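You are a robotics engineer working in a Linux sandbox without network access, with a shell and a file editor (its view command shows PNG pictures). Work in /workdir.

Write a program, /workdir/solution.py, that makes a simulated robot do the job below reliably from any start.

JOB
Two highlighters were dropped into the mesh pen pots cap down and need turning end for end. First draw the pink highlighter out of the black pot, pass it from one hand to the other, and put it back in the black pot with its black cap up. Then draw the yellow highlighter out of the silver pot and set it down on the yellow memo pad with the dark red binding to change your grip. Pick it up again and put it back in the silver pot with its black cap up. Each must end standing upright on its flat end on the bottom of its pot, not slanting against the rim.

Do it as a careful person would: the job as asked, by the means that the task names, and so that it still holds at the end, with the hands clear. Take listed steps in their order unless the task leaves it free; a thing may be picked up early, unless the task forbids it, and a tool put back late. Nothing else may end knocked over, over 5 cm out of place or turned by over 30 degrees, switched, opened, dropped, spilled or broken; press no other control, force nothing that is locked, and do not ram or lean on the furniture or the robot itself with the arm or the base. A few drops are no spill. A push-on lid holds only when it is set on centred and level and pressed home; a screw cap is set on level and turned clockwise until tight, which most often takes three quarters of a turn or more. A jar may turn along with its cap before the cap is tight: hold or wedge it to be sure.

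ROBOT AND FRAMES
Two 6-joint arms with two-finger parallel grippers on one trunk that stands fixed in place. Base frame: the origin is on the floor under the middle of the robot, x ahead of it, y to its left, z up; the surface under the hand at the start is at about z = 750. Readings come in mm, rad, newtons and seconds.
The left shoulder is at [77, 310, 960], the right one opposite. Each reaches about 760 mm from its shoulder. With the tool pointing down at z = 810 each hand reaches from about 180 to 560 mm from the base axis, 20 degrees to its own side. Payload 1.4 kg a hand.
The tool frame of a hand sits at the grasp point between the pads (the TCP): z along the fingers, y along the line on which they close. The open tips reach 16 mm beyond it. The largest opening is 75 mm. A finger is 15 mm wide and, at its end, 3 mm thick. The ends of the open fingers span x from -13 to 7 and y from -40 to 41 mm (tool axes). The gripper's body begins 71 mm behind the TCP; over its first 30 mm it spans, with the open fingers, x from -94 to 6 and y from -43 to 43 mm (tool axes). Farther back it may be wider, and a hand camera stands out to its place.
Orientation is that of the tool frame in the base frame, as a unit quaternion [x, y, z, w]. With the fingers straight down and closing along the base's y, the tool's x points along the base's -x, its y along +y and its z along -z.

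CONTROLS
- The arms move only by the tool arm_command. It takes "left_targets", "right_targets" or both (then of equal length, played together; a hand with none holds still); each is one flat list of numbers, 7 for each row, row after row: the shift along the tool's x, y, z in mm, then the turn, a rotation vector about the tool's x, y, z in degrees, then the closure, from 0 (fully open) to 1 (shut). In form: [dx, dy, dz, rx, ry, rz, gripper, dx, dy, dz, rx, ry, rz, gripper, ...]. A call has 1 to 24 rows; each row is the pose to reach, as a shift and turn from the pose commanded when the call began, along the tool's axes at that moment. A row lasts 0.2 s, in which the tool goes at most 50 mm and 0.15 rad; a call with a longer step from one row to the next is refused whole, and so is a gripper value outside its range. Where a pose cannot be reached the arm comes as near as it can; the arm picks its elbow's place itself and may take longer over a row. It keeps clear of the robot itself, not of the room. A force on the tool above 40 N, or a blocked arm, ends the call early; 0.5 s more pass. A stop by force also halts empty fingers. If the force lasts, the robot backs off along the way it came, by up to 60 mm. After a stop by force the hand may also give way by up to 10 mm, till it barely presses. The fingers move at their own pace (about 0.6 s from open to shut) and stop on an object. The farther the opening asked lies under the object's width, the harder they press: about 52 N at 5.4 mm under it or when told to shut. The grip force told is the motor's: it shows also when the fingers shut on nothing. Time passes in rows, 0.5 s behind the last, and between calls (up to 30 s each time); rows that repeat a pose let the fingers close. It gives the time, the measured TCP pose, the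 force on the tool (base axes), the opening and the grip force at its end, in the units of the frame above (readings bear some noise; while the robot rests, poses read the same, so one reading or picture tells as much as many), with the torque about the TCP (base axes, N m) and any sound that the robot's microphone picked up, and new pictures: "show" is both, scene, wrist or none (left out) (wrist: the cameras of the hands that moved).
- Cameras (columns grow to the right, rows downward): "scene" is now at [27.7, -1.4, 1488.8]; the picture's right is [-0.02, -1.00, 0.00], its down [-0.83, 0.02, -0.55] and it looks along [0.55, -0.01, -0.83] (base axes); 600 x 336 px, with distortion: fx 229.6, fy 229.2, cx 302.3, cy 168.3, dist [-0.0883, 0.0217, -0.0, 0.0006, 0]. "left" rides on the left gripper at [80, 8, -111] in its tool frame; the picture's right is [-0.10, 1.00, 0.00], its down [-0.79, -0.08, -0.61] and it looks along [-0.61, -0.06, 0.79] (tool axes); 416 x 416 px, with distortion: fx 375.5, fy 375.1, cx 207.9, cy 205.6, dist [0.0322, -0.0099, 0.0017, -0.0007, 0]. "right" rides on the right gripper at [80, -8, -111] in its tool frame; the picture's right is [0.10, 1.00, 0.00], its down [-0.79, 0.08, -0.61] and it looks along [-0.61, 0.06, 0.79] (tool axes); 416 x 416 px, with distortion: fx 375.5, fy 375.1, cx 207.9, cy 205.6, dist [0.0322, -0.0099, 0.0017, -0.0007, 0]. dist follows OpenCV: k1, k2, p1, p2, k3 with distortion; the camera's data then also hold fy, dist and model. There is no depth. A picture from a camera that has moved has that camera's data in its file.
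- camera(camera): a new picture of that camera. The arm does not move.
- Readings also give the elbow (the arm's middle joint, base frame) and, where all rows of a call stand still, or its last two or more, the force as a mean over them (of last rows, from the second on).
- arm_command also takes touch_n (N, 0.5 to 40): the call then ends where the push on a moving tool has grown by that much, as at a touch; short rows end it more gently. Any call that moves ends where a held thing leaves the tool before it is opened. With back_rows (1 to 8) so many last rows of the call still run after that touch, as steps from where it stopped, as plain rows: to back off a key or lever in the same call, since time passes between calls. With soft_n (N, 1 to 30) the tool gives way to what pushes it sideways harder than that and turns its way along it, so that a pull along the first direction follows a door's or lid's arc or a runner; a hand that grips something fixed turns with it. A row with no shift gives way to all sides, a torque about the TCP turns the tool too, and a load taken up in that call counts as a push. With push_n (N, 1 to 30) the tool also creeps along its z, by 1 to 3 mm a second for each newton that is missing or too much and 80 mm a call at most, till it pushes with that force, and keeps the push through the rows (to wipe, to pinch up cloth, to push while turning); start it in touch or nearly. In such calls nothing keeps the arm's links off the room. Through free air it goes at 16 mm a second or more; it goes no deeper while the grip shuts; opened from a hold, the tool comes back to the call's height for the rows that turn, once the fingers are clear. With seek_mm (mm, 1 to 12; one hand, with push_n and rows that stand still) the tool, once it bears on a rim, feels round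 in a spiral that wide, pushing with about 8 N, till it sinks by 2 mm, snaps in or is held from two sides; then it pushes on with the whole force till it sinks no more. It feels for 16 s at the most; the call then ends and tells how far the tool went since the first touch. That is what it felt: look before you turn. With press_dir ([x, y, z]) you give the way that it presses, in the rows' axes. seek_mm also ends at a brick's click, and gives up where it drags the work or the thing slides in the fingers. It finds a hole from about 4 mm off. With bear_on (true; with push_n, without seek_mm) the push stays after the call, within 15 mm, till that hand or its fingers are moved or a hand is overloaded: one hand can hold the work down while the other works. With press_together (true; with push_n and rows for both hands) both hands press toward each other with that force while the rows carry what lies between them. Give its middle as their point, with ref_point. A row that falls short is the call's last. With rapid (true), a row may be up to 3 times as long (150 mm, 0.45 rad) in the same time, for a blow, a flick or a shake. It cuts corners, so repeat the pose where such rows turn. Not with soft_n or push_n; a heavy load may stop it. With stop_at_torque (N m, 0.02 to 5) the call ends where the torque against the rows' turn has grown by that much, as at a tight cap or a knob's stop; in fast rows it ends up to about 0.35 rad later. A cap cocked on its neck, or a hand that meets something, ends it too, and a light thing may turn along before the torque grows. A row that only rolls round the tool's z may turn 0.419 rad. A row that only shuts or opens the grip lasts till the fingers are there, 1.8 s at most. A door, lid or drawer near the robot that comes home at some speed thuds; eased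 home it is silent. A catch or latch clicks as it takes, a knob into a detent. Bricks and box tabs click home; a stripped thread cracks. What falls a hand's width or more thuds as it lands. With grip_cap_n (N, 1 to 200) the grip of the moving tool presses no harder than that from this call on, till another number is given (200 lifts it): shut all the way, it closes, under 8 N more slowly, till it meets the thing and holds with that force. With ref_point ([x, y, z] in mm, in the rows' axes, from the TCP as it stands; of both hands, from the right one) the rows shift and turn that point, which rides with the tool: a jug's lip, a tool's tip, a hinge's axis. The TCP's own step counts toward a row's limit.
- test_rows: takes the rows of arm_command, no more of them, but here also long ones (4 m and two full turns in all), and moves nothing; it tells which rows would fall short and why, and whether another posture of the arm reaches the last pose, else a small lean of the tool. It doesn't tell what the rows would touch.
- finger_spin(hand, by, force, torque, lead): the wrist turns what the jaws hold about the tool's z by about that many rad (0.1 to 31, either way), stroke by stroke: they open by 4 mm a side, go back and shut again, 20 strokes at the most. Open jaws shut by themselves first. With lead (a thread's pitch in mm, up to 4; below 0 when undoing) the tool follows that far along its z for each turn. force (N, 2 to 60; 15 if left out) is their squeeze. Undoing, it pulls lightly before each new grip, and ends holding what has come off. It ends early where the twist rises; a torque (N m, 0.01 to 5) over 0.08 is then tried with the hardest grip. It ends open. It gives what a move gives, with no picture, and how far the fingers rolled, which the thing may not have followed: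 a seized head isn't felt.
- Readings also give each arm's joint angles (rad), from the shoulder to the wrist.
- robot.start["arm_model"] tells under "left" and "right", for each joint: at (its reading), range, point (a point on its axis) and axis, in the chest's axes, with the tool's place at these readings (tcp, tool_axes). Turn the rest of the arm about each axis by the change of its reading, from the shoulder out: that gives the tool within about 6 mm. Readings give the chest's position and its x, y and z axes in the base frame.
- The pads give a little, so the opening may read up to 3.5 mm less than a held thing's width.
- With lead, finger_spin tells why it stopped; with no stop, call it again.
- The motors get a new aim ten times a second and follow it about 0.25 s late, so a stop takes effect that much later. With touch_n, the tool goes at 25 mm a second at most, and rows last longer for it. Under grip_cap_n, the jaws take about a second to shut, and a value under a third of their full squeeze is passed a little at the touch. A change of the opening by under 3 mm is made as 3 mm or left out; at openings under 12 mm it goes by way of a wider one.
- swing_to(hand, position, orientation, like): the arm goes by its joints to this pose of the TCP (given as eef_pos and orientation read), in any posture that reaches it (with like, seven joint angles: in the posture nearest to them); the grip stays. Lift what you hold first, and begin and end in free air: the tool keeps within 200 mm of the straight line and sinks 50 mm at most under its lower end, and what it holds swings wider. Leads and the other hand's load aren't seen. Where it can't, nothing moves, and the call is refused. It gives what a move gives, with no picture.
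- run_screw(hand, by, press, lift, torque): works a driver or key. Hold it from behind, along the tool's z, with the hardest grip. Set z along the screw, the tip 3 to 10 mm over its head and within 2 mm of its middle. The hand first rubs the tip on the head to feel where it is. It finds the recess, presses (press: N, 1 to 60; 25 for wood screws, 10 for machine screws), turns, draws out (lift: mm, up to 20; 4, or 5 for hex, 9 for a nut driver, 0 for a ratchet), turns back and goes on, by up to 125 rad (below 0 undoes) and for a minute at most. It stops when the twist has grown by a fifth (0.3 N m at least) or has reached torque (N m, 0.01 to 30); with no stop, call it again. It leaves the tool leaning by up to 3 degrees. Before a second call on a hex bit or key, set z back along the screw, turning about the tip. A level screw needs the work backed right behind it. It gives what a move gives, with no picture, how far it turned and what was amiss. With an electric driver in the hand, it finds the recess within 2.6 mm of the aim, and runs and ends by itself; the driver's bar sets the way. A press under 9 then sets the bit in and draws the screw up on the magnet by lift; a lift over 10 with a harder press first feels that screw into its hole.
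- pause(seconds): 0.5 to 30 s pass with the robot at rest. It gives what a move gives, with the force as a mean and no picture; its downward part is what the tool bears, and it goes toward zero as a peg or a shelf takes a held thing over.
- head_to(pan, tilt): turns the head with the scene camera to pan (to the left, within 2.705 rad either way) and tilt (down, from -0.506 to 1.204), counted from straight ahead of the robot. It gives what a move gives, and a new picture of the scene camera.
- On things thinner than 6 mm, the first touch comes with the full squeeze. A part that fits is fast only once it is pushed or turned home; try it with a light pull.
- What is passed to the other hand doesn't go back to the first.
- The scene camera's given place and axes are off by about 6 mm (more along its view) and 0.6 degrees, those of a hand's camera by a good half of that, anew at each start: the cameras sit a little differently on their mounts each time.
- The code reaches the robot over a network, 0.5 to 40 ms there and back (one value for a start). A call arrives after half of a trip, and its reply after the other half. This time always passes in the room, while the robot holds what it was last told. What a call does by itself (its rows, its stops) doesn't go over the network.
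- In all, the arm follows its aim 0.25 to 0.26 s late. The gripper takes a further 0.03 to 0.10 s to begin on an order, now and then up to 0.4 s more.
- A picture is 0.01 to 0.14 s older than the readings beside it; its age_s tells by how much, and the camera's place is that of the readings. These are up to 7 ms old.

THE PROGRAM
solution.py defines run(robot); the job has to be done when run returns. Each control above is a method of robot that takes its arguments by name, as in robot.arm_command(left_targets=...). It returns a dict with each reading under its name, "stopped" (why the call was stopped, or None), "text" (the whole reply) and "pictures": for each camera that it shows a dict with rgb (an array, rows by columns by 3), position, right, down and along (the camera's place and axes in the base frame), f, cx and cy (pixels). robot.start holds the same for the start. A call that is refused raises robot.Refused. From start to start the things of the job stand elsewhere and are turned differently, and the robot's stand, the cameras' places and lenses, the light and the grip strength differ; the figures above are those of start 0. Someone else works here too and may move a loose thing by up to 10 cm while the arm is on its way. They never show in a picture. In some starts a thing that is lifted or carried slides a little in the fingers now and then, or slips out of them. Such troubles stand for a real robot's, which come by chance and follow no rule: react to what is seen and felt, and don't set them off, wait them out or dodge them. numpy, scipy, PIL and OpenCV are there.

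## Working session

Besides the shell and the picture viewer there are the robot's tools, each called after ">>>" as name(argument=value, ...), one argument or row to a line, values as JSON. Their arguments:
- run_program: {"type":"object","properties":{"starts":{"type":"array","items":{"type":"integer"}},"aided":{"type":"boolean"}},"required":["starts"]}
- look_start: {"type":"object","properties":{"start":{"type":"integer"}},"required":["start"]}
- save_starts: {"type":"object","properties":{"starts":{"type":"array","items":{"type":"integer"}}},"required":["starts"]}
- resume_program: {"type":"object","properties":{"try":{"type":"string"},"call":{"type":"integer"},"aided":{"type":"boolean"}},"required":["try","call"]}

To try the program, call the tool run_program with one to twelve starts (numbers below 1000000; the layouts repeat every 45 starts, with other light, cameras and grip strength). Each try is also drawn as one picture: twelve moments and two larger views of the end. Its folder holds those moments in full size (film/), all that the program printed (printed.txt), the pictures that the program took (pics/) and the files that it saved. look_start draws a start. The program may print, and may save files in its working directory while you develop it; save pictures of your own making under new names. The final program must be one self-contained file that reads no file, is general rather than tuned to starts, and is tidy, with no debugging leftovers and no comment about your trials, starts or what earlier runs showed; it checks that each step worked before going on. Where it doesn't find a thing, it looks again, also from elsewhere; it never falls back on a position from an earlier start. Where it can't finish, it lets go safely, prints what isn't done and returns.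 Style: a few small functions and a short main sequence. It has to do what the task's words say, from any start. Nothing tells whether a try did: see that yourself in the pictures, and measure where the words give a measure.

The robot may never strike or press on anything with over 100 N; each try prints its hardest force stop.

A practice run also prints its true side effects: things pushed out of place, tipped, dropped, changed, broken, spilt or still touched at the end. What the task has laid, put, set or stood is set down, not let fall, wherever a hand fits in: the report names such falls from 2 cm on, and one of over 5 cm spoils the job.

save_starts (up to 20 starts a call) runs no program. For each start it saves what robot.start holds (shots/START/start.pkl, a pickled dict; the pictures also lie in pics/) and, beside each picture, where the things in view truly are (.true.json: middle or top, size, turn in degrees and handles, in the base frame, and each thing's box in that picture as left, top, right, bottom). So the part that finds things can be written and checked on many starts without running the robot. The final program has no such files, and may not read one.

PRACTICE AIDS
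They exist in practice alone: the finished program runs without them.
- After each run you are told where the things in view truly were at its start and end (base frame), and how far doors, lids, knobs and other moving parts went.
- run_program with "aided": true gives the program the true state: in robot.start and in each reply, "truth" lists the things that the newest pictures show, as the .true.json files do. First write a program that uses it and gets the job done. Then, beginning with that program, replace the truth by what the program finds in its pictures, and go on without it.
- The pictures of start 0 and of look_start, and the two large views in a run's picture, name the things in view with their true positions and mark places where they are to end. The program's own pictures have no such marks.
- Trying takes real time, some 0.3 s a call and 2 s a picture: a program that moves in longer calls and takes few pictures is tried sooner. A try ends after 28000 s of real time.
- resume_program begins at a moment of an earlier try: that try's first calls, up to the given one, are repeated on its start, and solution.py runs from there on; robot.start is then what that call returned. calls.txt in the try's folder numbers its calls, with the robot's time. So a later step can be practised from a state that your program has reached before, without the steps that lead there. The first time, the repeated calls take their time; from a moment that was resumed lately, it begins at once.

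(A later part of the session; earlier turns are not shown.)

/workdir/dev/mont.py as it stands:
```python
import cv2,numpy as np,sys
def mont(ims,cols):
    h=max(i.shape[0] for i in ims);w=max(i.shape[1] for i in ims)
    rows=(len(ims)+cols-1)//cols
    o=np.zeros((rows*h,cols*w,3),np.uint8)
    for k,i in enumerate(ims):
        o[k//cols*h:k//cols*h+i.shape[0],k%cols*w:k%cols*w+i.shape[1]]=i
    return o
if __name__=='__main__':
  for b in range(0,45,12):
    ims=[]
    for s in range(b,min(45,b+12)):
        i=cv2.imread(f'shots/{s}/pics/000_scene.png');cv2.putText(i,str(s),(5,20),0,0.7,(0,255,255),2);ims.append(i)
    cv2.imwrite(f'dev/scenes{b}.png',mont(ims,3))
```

>>> run_program(
  starts=[34,38,39,41,43,44,45,47,49,50],
)

```text
start 34: the program ran to its end; ended at 332 s after 238 calls; force stops 0; side effects: none; picture: runs/025_start34/film.png
truly, at the start (base frame, mm): highlighter middle [550.0, 256.0, 816.0], turned 135.0 degrees; pen pot top [556.0, 263.0, 754.0], turned 136.0 degrees; highlighter middle [500.0, -88.0, 815.0], turned -169.0 degrees; memo pad middle [563.0, 55.0, 754.0], turned 78.0 degrees; artificial flower bunch middle [357.0, 561.0, 852.0], turned 4.0 degrees; flower pot middle [373.0, 578.0, 781.0], turned 4.0 degrees; marker cap middle [492.0, 565.0, 862.0], turned 83.0 degrees; marker cap middle [506.0, 565.0, 862.0], turned 90.0 degrees; marker cap middle [503.0, 607.0, 861.0], turned 180.0 degrees; black-capped marker middle [493.0, 546.0, 814.0], turned 83.0 degrees; pen pot middle [500.0, -80.0, 799.0], turned 0.0 degrees; blue-capped marker middle [506.0, 546.0, 814.0], turned 90.0 degrees; highlighter cap middle [500.0, -63.0, 773.0], turned -169.0 degrees; ballpoint cap middle [591.0, 509.0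, 865.0], turned 90.0 degrees; ballpoint cap middle [591.0, 545.0, 862.0], turned 89.0 degrees; pen stand middle [550.0, 559.0, 791.0], turned 0.0 degrees
truly, at the end (base frame, mm): highlighter middle [544.0, 251.0, 815.0], turned 141.0 degrees; pen pot top [556.0, 262.0, 754.0], turned 135.0 degrees; highlighter middle [500.0, -79.0, 815.0], turned 141.0 degrees; memo pad middle [561.0, 60.0, 754.0], turned 75.0 degrees; pen pot spare top [500.0, -80.0, 754.0], turned 0.0 degrees; artificial flower bunch middle [357.0, 561.0, 852.0], turned 4.0 degrees; highlighter cap middle [544.0, 251.0, 864.0], turned 141.0 degrees; flower pot middle [373.0, 578.0, 781.0], turned 4.0 degrees; ballpoint cap middle [591.0, 509.0, 865.0], turned 90.0 degrees; ballpoint cap middle [611.0, 509.0, 865.0], turned 22.0 degrees; pen pot middle [556.0, 262.0, 799.0], turned 135.0 degrees; red-capped marker middle [504.0, 588.0, 814.0], turned 180.0 degrees; ballpoint cap middle [614.0, 545.0, 862.0], turned 8.0 degrees; pen stand middle [550.0, 559.0, 791.0], turned 0.0 degrees; highlighter cap middle [500.0, -79.0, 864.0], turned 141.0 degrees; ballpoint pen middle [607.0, 527.0, 816.0], turned 22.0 degrees
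Both highlighters stand cap up in their pots.

start 38: the program ran to its end; ended at 290 s after 209 calls; force stops 0; side effects: none; picture: runs/025_start38/film.png
truly, at the start (base frame, mm): highlighter middle [533.0, 253.0, 816.0], turned -65.0 degrees; pen pot top [525.0, 249.0, 754.0], turned -65.0 degrees; highlighter middle [466.0, -116.0, 815.0], turned 179.0 degrees; memo pad middle [306.0, -73.0, 754.0], turned 96.0 degrees; pen pot spare top [468.0, -108.0, 754.0], turned -11.0 degrees; artificial flower bunch middle [307.0, 511.0, 852.0], turned 4.0 degrees; flower pot middle [323.0, 528.0, 781.0], turned 4.0 degrees; marker cap middle [442.0, 515.0, 862.0], turned 83.0 degrees; marker cap middle [456.0, 515.0, 862.0], turned 90.0 degrees; marker cap middle [453.0, 557.0, 861.0], turned 180.0 degrees; black-capped marker middle [443.0, 496.0, 814.0], turned 83.0 degrees; blue-capped marker middle [456.0, 496.0, 814.0], turned 90.0 degrees; red-capped marker middle [454.0, 538.0, 814.0], turned 180.0 degrees; pen pot middle [468.0, -108.0, 799.0], turned -11.0 degrees; highlighter cap middle [471.0, -91.0, 773.0], turned 179.0 degrees; ballpoint cap middle [541.0, 459.0, 865.0], turned 90.0 degrees
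truly, at the end (base frame, mm): highlighter middle [516.0, 239.0, 815.0], turned 90.0 degrees; pen pot top [525.0, 249.0, 754.0], turned -65.0 degrees; highlighter middle [467.0, -108.0, 815.0], turned 24.0 degrees; memo pad middle [306.0, -73.0, 754.0], turned 96.0 degrees; pen pot spare top [468.0, -108.0, 754.0], turned -11.0 degrees; artificial flower bunch middle [307.0, 511.0, 852.0], turned 4.0 degrees; marker cap middle [442.0, 515.0, 862.0], turned 83.0 degrees; marker cap middle [453.0, 557.0, 861.0], turned 180.0 degrees; ballpoint cap middle [541.0, 459.0, 865.0], turned 90.0 degrees; highlighter cap middle [516.0, 239.0, 864.0], turned 90.0 degrees; flower pot middle [323.0, 528.0, 781.0], turned 4.0 degrees; ballpoint cap middle [541.0, 495.0, 862.0], turned 89.0 degrees; ballpoint cap middle [561.0, 459.0, 865.0], turned 22.0 degrees; red-capped marker middle [454.0, 538.0, 814.0], turned 180.0 degrees; ballpoint cap middle [564.0, 495.0, 862.0], turned 8.0 degrees; pen stand middle [500.0, 509.0, 791.0], turned 0.0 degrees
Both highlighters stand cap up in their pots.

start 39: the program ran to its end; ended at 336 s after 244 calls; force stops 0; side effects: none; picture: runs/025_start39/film.png
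truly, at the start (base frame, mm): highlighter middle [521.0, 265.0, 816.0], turned 0.0 degrees; highlighter middle [500.0, -88.0, 815.0], turned -169.0 degrees; memo pad middle [554.0, 30.0, 754.0], turned 88.0 degrees; pen pot spare top [500.0, -80.0, 754.0], turned 0.0 degrees; artificial flower bunch middle [357.0, 561.0, 852.0], turned 4.0 degrees; flower pot middle [373.0, 578.0, 781.0], turned 4.0 degrees; marker cap middle [492.0, 565.0, 862.0], turned 83.0 degrees; marker cap middle [506.0, 565.0, 862.0], turned 90.0 degrees; pen pot middle [500.0, -80.0, 799.0], turned 0.0 degrees; marker cap middle [503.0, 607.0, 861.0], turned 180.0 degrees; black-capped marker middle [493.0, 546.0, 814.0], turned 83.0 degrees; highlighter cap middle [500.0, -63.0, 773.0], turned -169.0 degrees; blue-capped marker middle [506.0, 546.0, 814.0], turned 90.0 degrees; red-capped marker middle [504.0, 588.0, 814.0], turned 180.0 degrees; ballpoint cap middle [591.0, 509.0, 865.0], turned 90.0 degrees; ballpoint cap middle [591.0, 545.0, 862.0], turned 89.0 degrees
truly, at the end (base frame, mm): highlighter middle [515.0, 244.0, 815.0], turned -157.0 degrees; pen pot top [517.0, 255.0, 754.0], turned 4.0 degrees; highlighter middle [499.0, -82.0, 815.0], turned 16.0 degrees; memo pad middle [554.0, 30.0, 754.0], turned 88.0 degrees; pen pot spare top [500.0, -80.0, 754.0], turned 0.0 degrees; artificial flower bunch middle [357.0, 561.0, 852.0], turned 4.0 degrees; highlighter cap middle [515.0, 244.0, 864.0], turned -157.0 degrees; marker cap middle [506.0, 565.0, 862.0], turned 90.0 degrees; flower pot middle [373.0, 578.0, 781.0], turned 4.0 degrees; pen pot middle [517.0, 255.0, 799.0], turned 4.0 degrees; red-capped marker middle [504.0, 588.0, 814.0], turned 180.0 degrees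; highlighter cap middle [499.0, -82.0, 864.0], turned 16.0 degrees; pen stand middle [550.0, 559.0, 791.0], turned 0.0 degrees; pen pot middle [500.0, -80.0, 799.0], turned 0.0 degrees; tumbler middle [625.0, -600.0, 795.0], turned 0.0 degrees
Both highlighters stand cap up in their pots.

start 41: the program ran to its end; ended at 294 s after 220 calls; force stops 0; side effects: none; picture: runs/025_start41/film.png
truly, at the start (base frame, mm): highlighter middle [508.0, 306.0, 816.0], turned 9.0 degrees; pen pot top [510.0, 297.0, 754.0], turned 9.0 degrees; highlighter middle [478.0, -87.0, 815.0], turned -172.0 degrees; memo pad middle [392.0, 87.0, 754.0], turned 159.0 degrees; pen pot spare top [479.0, -79.0, 754.0], turned -3.0 degrees; artificial flower bunch middle [357.0, 561.0, 852.0], turned 4.0 degrees; flower pot middle [373.0, 578.0, 781.0], turned 4.0 degrees; pen pot middle [479.0, -79.0, 799.0], turned -3.0 degrees; highlighter cap middle [480.0, -62.0, 773.0], turned -172.0 degrees; marker cap middle [492.0, 565.0, 862.0], turned 83.0 degrees; marker cap middle [506.0, 565.0, 862.0], turned 90.0 degrees; marker cap middle [503.0, 607.0, 861.0], turned 180.0 degrees; black-capped marker middle [493.0, 546.0, 814.0], turned 83.0 degrees; blue-capped marker middle [506.0, 546.0, 814.0], turned 90.0 degrees; red-capped marker middle [504.0, 588.0, 814.0], turned 180.0 degrees; ballpoint cap middle [591.0, 509.0, 865.0], turned 90.0 degrees
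truly, at the end (base frame, mm): highlighter middle [503.0, 283.0, 815.0], turned 66.0 degrees; pen pot top [509.0, 297.0, 754.0], turned 10.0 degrees; highlighter middle [476.0, -77.0, 815.0], turned 9.0 degrees; memo pad middle [392.0, 87.0, 754.0], turned 159.0 degrees; pen pot spare top [479.0, -79.0, 754.0], turned -3.0 degrees; artificial flower bunch middle [357.0, 561.0, 852.0], turned 4.0 degrees; highlighter cap middle [503.0, 283.0, 864.0], turned 66.0 degrees; marker cap middle [492.0, 565.0, 862.0], turned 83.0 degrees; marker cap middle [506.0, 565.0, 862.0], turned 90.0 degrees; flower pot middle [373.0, 578.0, 781.0], turned 4.0 degrees; pen pot middle [509.0, 297.0, 799.0], turned 10.0 degrees; ballpoint cap middle [591.0, 509.0, 865.0], turned 90.0 degrees; red-capped marker middle [504.0, 588.0, 814.0], turned 180.0 degrees; ballpoint cap middle [611.0, 509.0, 865.0], turned 22.0 degrees; ballpoint cap middle [591.0, 545.0, 862.0], turned 89.0 degrees; highlighter cap middle [476.0, -77.0, 864.0], turned 9.0 degrees
Both highlighters stand cap up in their pots.

start 43: the program ran to its end; ended at 279 s after 206 calls; force stops 0; side effects: none; picture: runs/025_start43/film.png
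truly, at the start (base frame, mm): highlighter middle [458.0, 136.0, 816.0], turned -31.0 degrees; pen pot top [454.0, 128.0, 754.0], turned -30.0 degrees; highlighter middle [404.0, -93.0, 815.0], turned 87.0 degrees; memo pad middle [308.0, 100.0, 754.0], turned 176.0 degrees; pen pot middle [412.0, -95.0, 799.0], turned -104.0 degrees; highlighter cap middle [428.0, -99.0, 773.0], turned 87.0 degrees; pen pot middle [454.0, 128.0, 799.0], turned -30.0 degrees; highlighter cap middle [447.0, 114.0, 773.0], turned -31.0 degrees; ballpoint cap middle [491.0, 459.0, 865.0], turned 90.0 degrees; artificial flower bunch middle [257.0, 511.0, 852.0], turned 4.0 degrees; marker cap middle [392.0, 515.0, 862.0], turned 83.0 degrees; ballpoint cap middle [511.0, 459.0, 865.0], turned 22.0 degrees; marker cap middle [406.0, 515.0, 862.0], turned 90.0 degrees; black-capped marker middle [393.0, 496.0, 814.0], turned 83.0 degrees; blue-capped marker middle [406.0, 496.0, 814.0], turned 90.0 degrees; ballpoint cap middle [491.0, 495.0, 862.0], turned 89.0 degrees
truly, at the end (base frame, mm): highlighter middle [455.0, 128.0, 815.0], turned 132.0 degrees; pen pot top [454.0, 128.0, 754.0], turned -30.0 degrees; highlighter middle [412.0, -94.0, 815.0], turned -33.0 degrees; memo pad middle [308.0, 100.0, 754.0], turned 177.0 degrees; pen pot spare top [412.0, -95.0, 754.0], turned -104.0 degrees; marker cap middle [392.0, 515.0, 862.0], turned 83.0 degrees; artificial flower bunch middle [257.0, 511.0, 852.0], turned 4.0 degrees; marker cap middle [406.0, 515.0, 862.0], turned 90.0 degrees; ballpoint cap middle [491.0, 459.0, 865.0], turned 90.0 degrees; ballpoint cap middle [511.0, 459.0, 865.0], turned 22.0 degrees; marker cap middle [403.0, 557.0, 861.0], turned 180.0 degrees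; black-capped marker middle [393.0, 496.0, 814.0], turned 83.0 degrees; blue-capped marker middle [406.0, 496.0, 814.0], turned 90.0 degrees; red-capped marker middle [404.0, 538.0, 814.0], turned 180.0 degrees; flower pot middle [273.0, 528.0, 781.0], turned 4.0 degrees; pen stand middle [450.0, 509.0, 791.0], turned 0.0 degrees
Both highlighters stand cap up in their pots.

start 44: the program ran to its end; ended at 280 s after 205 calls; force stops 0; side effects: none; picture: runs/025_start44/film.png
truly, at the start (base frame, mm): highlighter middle [428.0, 157.0, 816.0], turned 12.0 degrees; pen pot top [430.0, 148.0, 754.0], turned 13.0 degrees; highlighter middle [398.0, -82.0, 815.0], turned 171.0 degrees; memo pad middle [254.0, 9.0, 754.0], turned -177.0 degrees; pen pot spare top [401.0, -74.0, 754.0], turned -19.0 degrees; artificial flower bunch middle [257.0, 511.0, 852.0], turned 4.0 degrees; marker cap middle [392.0, 515.0, 862.0], turned 83.0 degrees; marker cap middle [406.0, 515.0, 862.0], turned 90.0 degrees; marker cap middle [403.0, 557.0, 861.0], turned 180.0 degrees; flower pot middle [273.0, 528.0, 781.0], turned 4.0 degrees; black-capped marker middle [393.0, 496.0, 814.0], turned 83.0 degrees; blue-capped marker middle [406.0, 496.0, 814.0], turned 90.0 degrees; pen pot middle [401.0, -74.0, 799.0], turned -19.0 degrees; red-capped marker middle [404.0, 538.0, 814.0], turned 180.0 degrees; highlighter cap middle [406.0, -58.0, 773.0], turned 171.0 degrees; ballpoint cap middle [491.0, 459.0, 865.0], turned 90.0 degrees
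truly, at the end (base frame, mm): highlighter middle [428.0, 149.0, 815.0], turned 151.0 degrees; highlighter middle [398.0, -74.0, 815.0], turned 175.0 degrees; memo pad middle [254.0, 9.0, 754.0], turned -177.0 degrees; marker cap middle [392.0, 515.0, 862.0], turned 83.0 degrees; artificial flower bunch middle [257.0, 511.0, 852.0], turned 4.0 degrees; marker cap middle [406.0, 515.0, 862.0], turned 90.0 degrees; ballpoint cap middle [491.0, 459.0, 865.0], turned 90.0 degrees; marker cap middle [403.0, 557.0, 861.0], turned 180.0 degrees; ballpoint cap middle [511.0, 459.0, 865.0], turned 22.0 degrees; blue-capped marker middle [406.0, 496.0, 814.0], turned 90.0 degrees; red-capped marker middle [404.0, 538.0, 814.0], turned 180.0 degrees; flower pot middle [273.0, 528.0, 781.0], turned 4.0 degrees; highlighter cap middle [428.0, 149.0, 864.0], turned 151.0 degrees; pen stand middle [450.0, 509.0, 791.0], turned 0.0 degrees; pen pot middle [430.0, 148.0, 799.0], turned 13.0 degrees; highlighter cap middle [398.0, -74.0, 864.0], turned 175.0 degrees
Both highlighters stand cap up in their pots.

start 45: the program ran to its end; ended at 294 s after 207 calls; force stops 0; side effects: none; picture: runs/025_start45/film.png
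truly, at the start (base frame, mm): highlighter middle [467.0, 94.0, 816.0], turned 163.0 degrees; pen pot top [469.0, 103.0, 754.0], turned 163.0 degrees; highlighter middle [450.0, -138.0, 815.0], turned -169.0 degrees; memo pad middle [452.0, -19.0, 754.0], turned -94.0 degrees; pen pot spare top [450.0, -130.0, 754.0], turned 0.0 degrees; artificial flower bunch middle [307.0, 511.0, 852.0], turned 4.0 degrees; marker cap middle [442.0, 515.0, 862.0], turned 83.0 degrees; marker cap middle [456.0, 515.0, 862.0], turned 90.0 degrees; flower pot middle [323.0, 528.0, 781.0], turned 4.0 degrees; marker cap middle [453.0, 557.0, 861.0], turned 180.0 degrees; pen pot middle [450.0, -130.0, 799.0], turned 0.0 degrees; black-capped marker middle [443.0, 496.0, 814.0], turned 83.0 degrees; blue-capped marker middle [456.0, 496.0, 814.0], turned 90.0 degrees; red-capped marker middle [454.0, 538.0, 814.0], turned 180.0 degrees; highlighter cap middle [450.0, -113.0, 773.0], turned -169.0 degrees; ballpoint cap middle [541.0, 459.0, 865.0], turned 90.0 degrees
truly, at the end (base frame, mm): highlighter middle [466.0, 99.0, 815.0], turned 93.0 degrees; highlighter middle [449.0, -131.0, 815.0], turned -167.0 degrees; memo pad middle [452.0, -19.0, 754.0], turned -94.0 degrees; pen pot spare top [450.0, -130.0, 754.0], turned 0.0 degrees; artificial flower bunch middle [307.0, 511.0, 852.0], turned 4.0 degrees; marker cap middle [442.0, 515.0, 862.0], turned 83.0 degrees; marker cap middle [453.0, 557.0, 861.0], turned 180.0 degrees; ballpoint cap middle [541.0, 459.0, 865.0], turned 90.0 degrees; flower pot middle [323.0, 528.0, 781.0], turned 4.0 degrees; ballpoint cap middle [541.0, 495.0, 862.0], turned 89.0 degrees; ballpoint cap middle [561.0, 459.0, 865.0], turned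 22.0 degrees; red-capped marker middle [454.0, 538.0, 814.0], turned 180.0 degrees; ballpoint cap middle [564.0, 495.0, 862.0], turned 8.0 degrees; highlighter cap middle [449.0, -131.0, 864.0], turned -167.0 degrees; pen stand middle [500.0, 509.0, 791.0], turned 0.0 degrees; highlighter cap middle [466.0, 99.0, 864.0], turned 93.0 degrees
Both highlighters stand cap up in their pots.

start 47: the program ran to its end; ended at 294 s after 215 calls; force stops 0; side effects: none; picture: runs/025_start47/film.png
truly, at the start (base frame, mm): highlighter middle [530.0, 238.0, 816.0], turned -49.0 degrees; pen pot top [523.0, 232.0, 754.0], turned -49.0 degrees; highlighter middle [498.0, -18.0, 815.0], turned 58.0 degrees; memo pad middle [356.0, 133.0, 754.0], turned 157.0 degrees; pen pot spare top [504.0, -24.0, 754.0], turned -133.0 degrees; pen pot middle [523.0, 232.0, 799.0], turned -49.0 degrees; highlighter cap middle [512.0, 221.0, 773.0], turned -49.0 degrees; pen pot middle [504.0, -24.0, 799.0], turned -133.0 degrees; artificial flower bunch middle [307.0, 561.0, 852.0], turned 4.0 degrees; highlighter cap middle [517.0, -35.0, 773.0], turned 58.0 degrees; marker cap middle [442.0, 565.0, 862.0], turned 83.0 degrees; marker cap middle [456.0, 565.0, 862.0], turned 90.0 degrees; ballpoint cap middle [541.0, 509.0, 865.0], turned 90.0 degrees; blue-capped marker middle [456.0, 546.0, 814.0], turned 90.0 degrees; ballpoint cap middle [561.0, 509.0, 865.0], turned 22.0 degrees; flower pot middle [323.0, 578.0, 781.0], turned 4.0 degrees
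truly, at the end (base frame, mm): highlighter middle [512.0, 229.0, 815.0], turned 78.0 degrees; pen pot top [523.0, 232.0, 754.0], turned -49.0 degrees; highlighter middle [502.0, -24.0, 815.0], turned -16.0 degrees; memo pad middle [356.0, 133.0, 754.0], turned 157.0 degrees; artificial flower bunch middle [307.0, 561.0, 852.0], turned 4.0 degrees; marker cap middle [442.0, 565.0, 862.0], turned 83.0 degrees; marker cap middle [456.0, 565.0, 862.0], turned 90.0 degrees; highlighter cap middle [512.0, 229.0, 864.0], turned 78.0 degrees; black-capped marker middle [443.0, 546.0, 814.0], turned 83.0 degrees; blue-capped marker middle [456.0, 546.0, 814.0], turned 90.0 degrees; flower pot middle [323.0, 578.0, 781.0], turned 4.0 degrees; ballpoint cap middle [561.0, 509.0, 865.0], turned 22.0 degrees; red-capped marker middle [454.0, 588.0, 814.0], turned 180.0 degrees; pen pot middle [523.0, 232.0, 799.0], turned -49.0 degrees; pen stand middle [500.0, 559.0, 791.0], turned 0.0 degrees; tumbler middle [575.0, -600.0, 795.0], turned 0.0 degrees
Both highlighters stand cap up in their pots.

start 49: the program ran to its end; ended at 297 s after 211 calls; force stops 0; side effects: none; picture: runs/025_start49/film.png
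truly, at the start (base frame, mm): highlighter middle [417.0, 222.0, 816.0], turned 67.0 degrees; pen pot top [425.0, 219.0, 754.0], turned 67.0 degrees; highlighter middle [378.0, -75.0, 815.0], turned 18.0 degrees; memo pad middle [280.0, 152.0, 754.0], turned -86.0 degrees; pen pot middle [379.0, -83.0, 799.0], turned -173.0 degrees; pen pot middle [425.0, 219.0, 799.0], turned 67.0 degrees; highlighter cap middle [381.0, -100.0, 773.0], turned 18.0 degrees; highlighter cap middle [440.0, 213.0, 773.0], turned 67.0 degrees; marker cap middle [392.0, 565.0, 862.0], turned 83.0 degrees; marker cap middle [406.0, 565.0, 862.0], turned 90.0 degrees; artificial flower bunch middle [257.0, 561.0, 852.0], turned 4.0 degrees; black-capped marker middle [393.0, 546.0, 814.0], turned 83.0 degrees; marker cap middle [403.0, 607.0, 861.0], turned 180.0 degrees; red-capped marker middle [404.0, 588.0, 814.0], turned 180.0 degrees; pen stand middle [450.0, 559.0, 791.0], turned 0.0 degrees; flower pot middle [273.0, 578.0, 781.0], turned 4.0 degrees
truly, at the end (base frame, mm): highlighter middle [429.0, 216.0, 815.0], turned 165.0 degrees; pen pot top [425.0, 219.0, 754.0], turned 67.0 degrees; highlighter middle [377.0, -85.0, 815.0], turned -4.0 degrees; memo pad middle [280.0, 152.0, 754.0], turned -86.0 degrees; pen pot spare top [379.0, -83.0, 754.0], turned -172.0 degrees; artificial flower bunch middle [257.0, 561.0, 852.0], turned 4.0 degrees; marker cap middle [392.0, 565.0, 862.0], turned 83.0 degrees; highlighter cap middle [429.0, 216.0, 864.0], turned 165.0 degrees; marker cap middle [406.0, 565.0, 862.0], turned 90.0 degrees; black-capped marker middle [393.0, 546.0, 814.0], turned 83.0 degrees; blue-capped marker middle [406.0, 546.0, 814.0], turned 90.0 degrees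; marker cap middle [403.0, 607.0, 861.0], turned 180.0 degrees; pen pot middle [425.0, 219.0, 799.0], turned 67.0 degrees; red-capped marker middle [404.0, 588.0, 814.0], turned 180.0 degrees; flower pot middle [273.0, 578.0, 781.0], turned 4.0 degrees; pen stand middle [450.0, 559.0, 791.0], turned 0.0 degrees
Both highlighters stand cap up in their pots.

start 50: the program ran to its end; ended at 273 s after 208 calls; force stops 0; side effects: none; picture: runs/025_start50/film.png
truly, at the start (base frame, mm): highlighter middle [451.0, 138.0, 816.0], turned -11.0 degrees; pen pot top [449.0, 129.0, 754.0], turned -11.0 degrees; highlighter middle [422.0, -156.0, 815.0], turned -94.0 degrees; memo pad middle [276.0, -169.0, 754.0], turned -163.0 degrees; artificial flower bunch middle [257.0, 461.0, 852.0], turned 4.0 degrees; marker cap middle [392.0, 465.0, 862.0], turned 83.0 degrees; marker cap middle [406.0, 465.0, 862.0], turned 90.0 degrees; marker cap middle [403.0, 507.0, 861.0], turned 180.0 degrees; flower pot middle [273.0, 478.0, 781.0], turned 4.0 degrees; black-capped marker middle [393.0, 446.0, 814.0], turned 83.0 degrees; blue-capped marker middle [406.0, 446.0, 814.0], turned 90.0 degrees; red-capped marker middle [404.0, 488.0, 814.0], turned 180.0 degrees; pen pot middle [414.0, -154.0, 799.0], turned 75.0 degrees; ballpoint cap middle [491.0, 409.0, 865.0], turned 90.0 degrees; ballpoint cap middle [491.0, 445.0, 862.0], turned 89.0 degrees; highlighter cap middle [398.0, -150.0, 773.0], turned -94.0 degrees
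truly, at the end (base frame, mm): highlighter middle [450.0, 129.0, 815.0], turned 128.0 degrees; pen pot top [449.0, 129.0, 754.0], turned -11.0 degrees; highlighter middle [412.0, -156.0, 815.0], turned 151.0 degrees; memo pad middle [276.0, -169.0, 754.0], turned -163.0 degrees; pen pot spare top [414.0, -154.0, 754.0], turned 75.0 degrees; artificial flower bunch middle [257.0, 461.0, 852.0], turned 4.0 degrees; marker cap middle [392.0, 465.0, 862.0], turned 83.0 degrees; marker cap middle [406.0, 465.0, 862.0], turned 90.0 degrees; marker cap middle [403.0, 507.0, 861.0], turned 180.0 degrees; ballpoint cap middle [491.0, 409.0, 865.0], turned 90.0 degrees; ballpoint cap middle [491.0, 445.0, 862.0], turned 89.0 degrees; black-capped marker middle [393.0, 446.0, 814.0], turned 83.0 degrees; ballpoint cap middle [511.0, 409.0, 865.0], turned 22.0 degrees; blue-capped marker middle [406.0, 446.0, 814.0], turned 90.0 degrees; ballpoint cap middle [514.0, 445.0, 862.0], turned 8.0 degrees; red-capped marker middle [404.0, 488.0, 814.0], turned 180.0 degrees
Both highlighters stand cap up in their pots.
```

View /workdir/runs/025_start43/film.png

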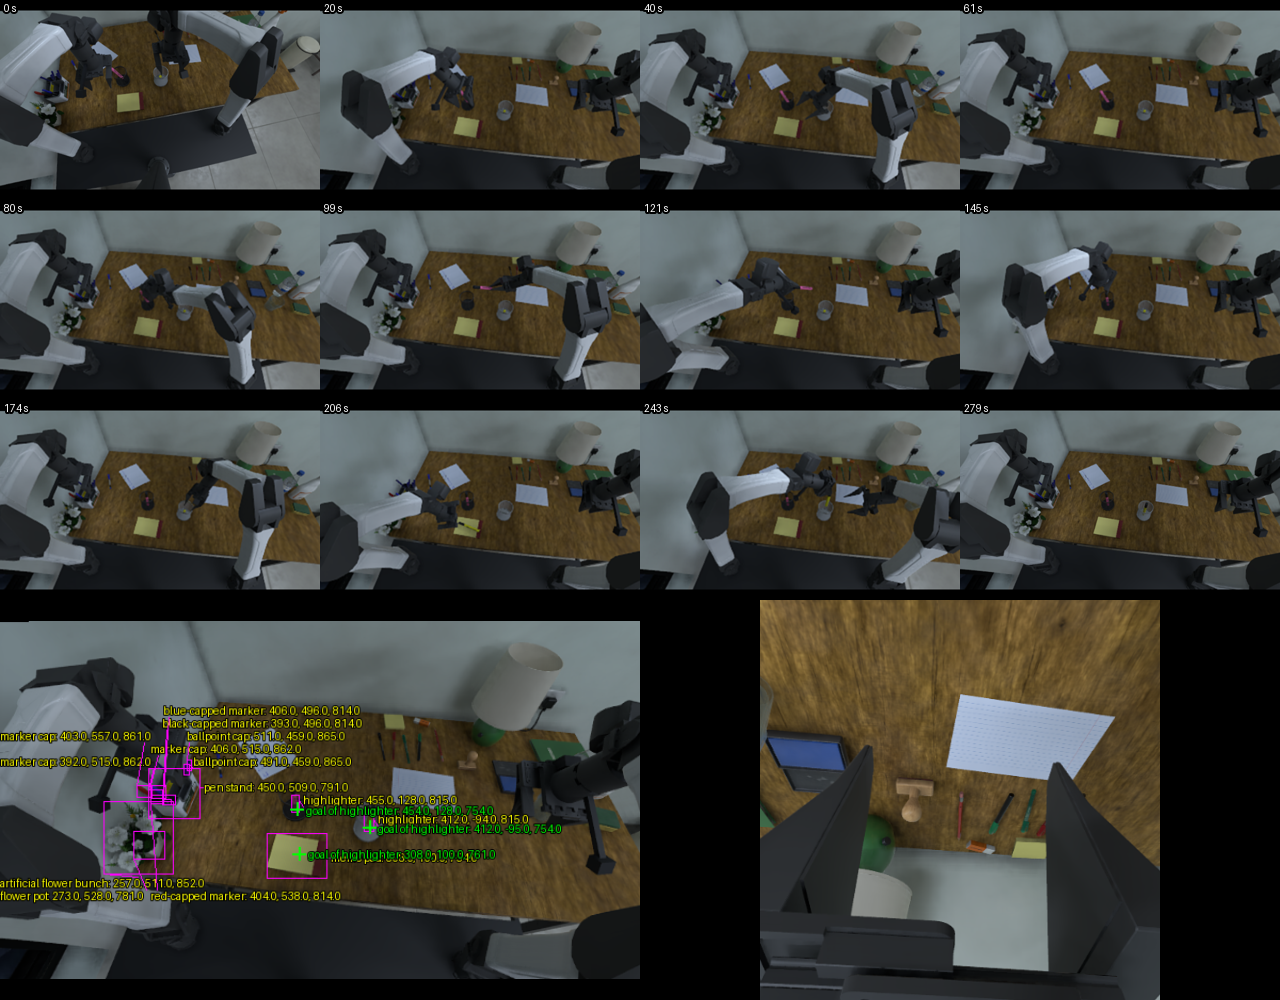

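View /workdir/runs/025_start34/film.png

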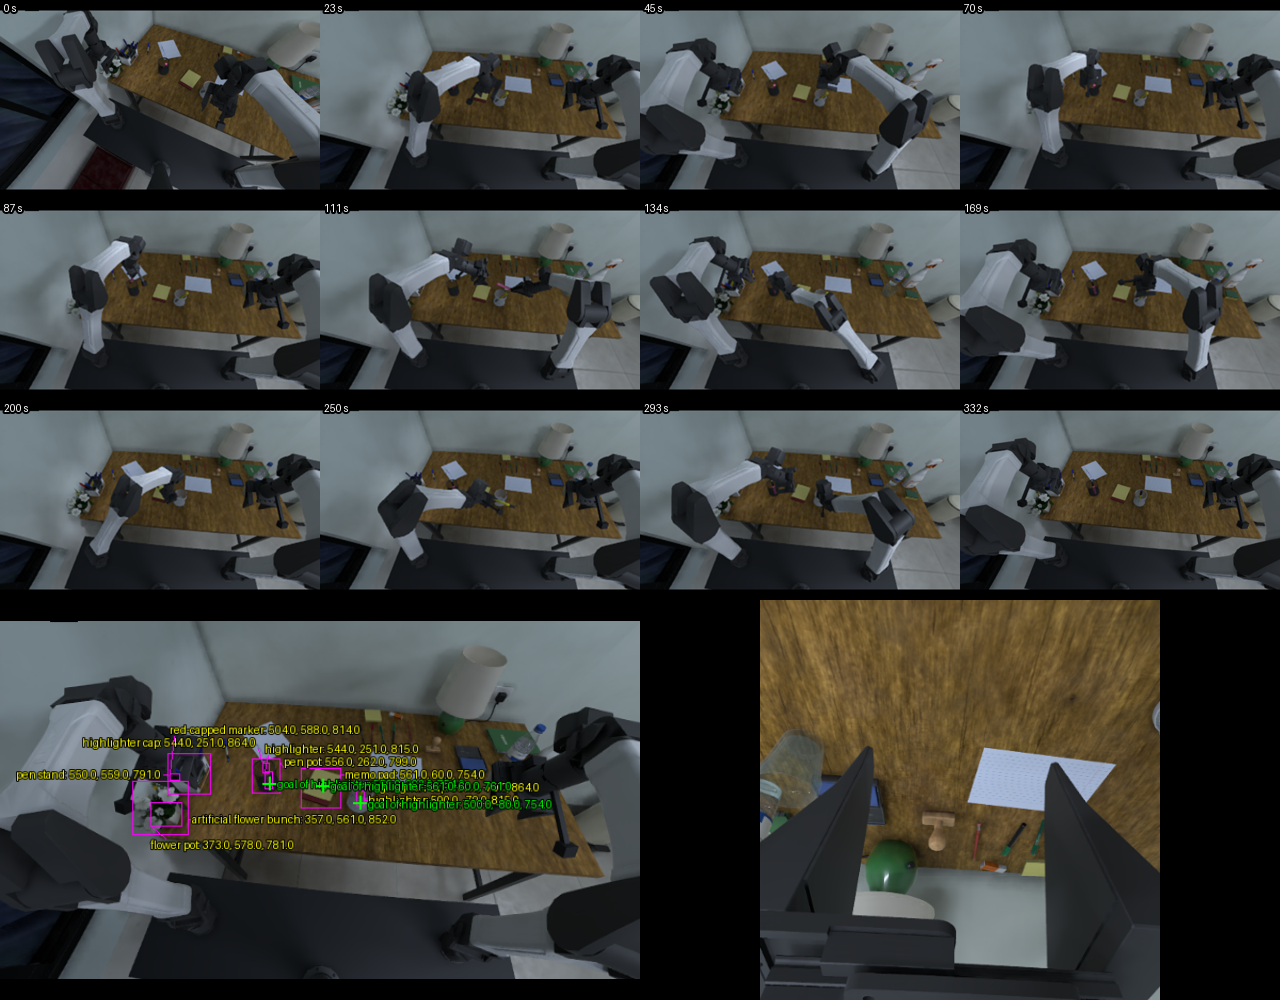

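```bash
cd /workdir; ls runs/025_start43 runs/025_start43/pics | tail -20; cat dev/mm.py; cat > dev/last.py <<'E'
import sys, glob, os, re
from PIL import Image, ImageDraw
run = sys.argv[1]
dirs = sorted(glob.glob(f'/workdir/runs/{run}_start*'), key=lambda d:int(d.split('start')[1]))
S=250
W=Image.new('RGB',(S*6, S*((len(dirs)+1)//2)))
for i,d in enumerate(dirs):
    fs = sorted(f for f in glob.glob(d+'/pics/*') if f.endswith(('.png','.jpg')) and 'scene' not in f)
    for j,f in enumerate([fs[-4],fs[-3],fs[-1]]):
        im = Image.open(f).convert('RGB').resize((S,S), Image.LANCZOS).point(lambda v:min(255,int(v*1.4)))
        ImageDraw.Draw(im).text((3,3), d.split('_')[-1]+' '+os.path.basename(f), fill=(255,255,0))
        W.paste(im, ((i%2*3+j)*S, i//2*S))
W.save(f'/workdir/dev/last_{run}.png')
E
python dev/last.py 025
```

```text
195_left.json
195_left.png
204_right.json
204_right.png
205_left.json
205_left.png
206_right.json
206_right.png
211_left.json
211_left.png
212_right.json
212_right.png
223_right.json
223_right.png
226_right.json
226_right.png
232_left.json
232_left.png
235_left.json
235_left.png
import sys,glob,cv2,os
from mont import mont
# usage: mm.py out cols scale files...
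out,cols,sc=sys.argv[1],int(sys.argv[2]),float(sys.argv[3]);ims=[]
for f in sys.argv[4:]:
    i=cv2.imread(f);i=cv2.resize(i,None,fx=sc,fy=sc,interpolation=cv2.INTER_AREA if sc<1 else cv2.INTER_CUBIC)
    cv2.putText(i,os.path.basename(f)[:-4],(3,12),0,0.45,(0,255,255),1);ims.append(i)
cv2.imwrite(out,mont(ims,cols))
```

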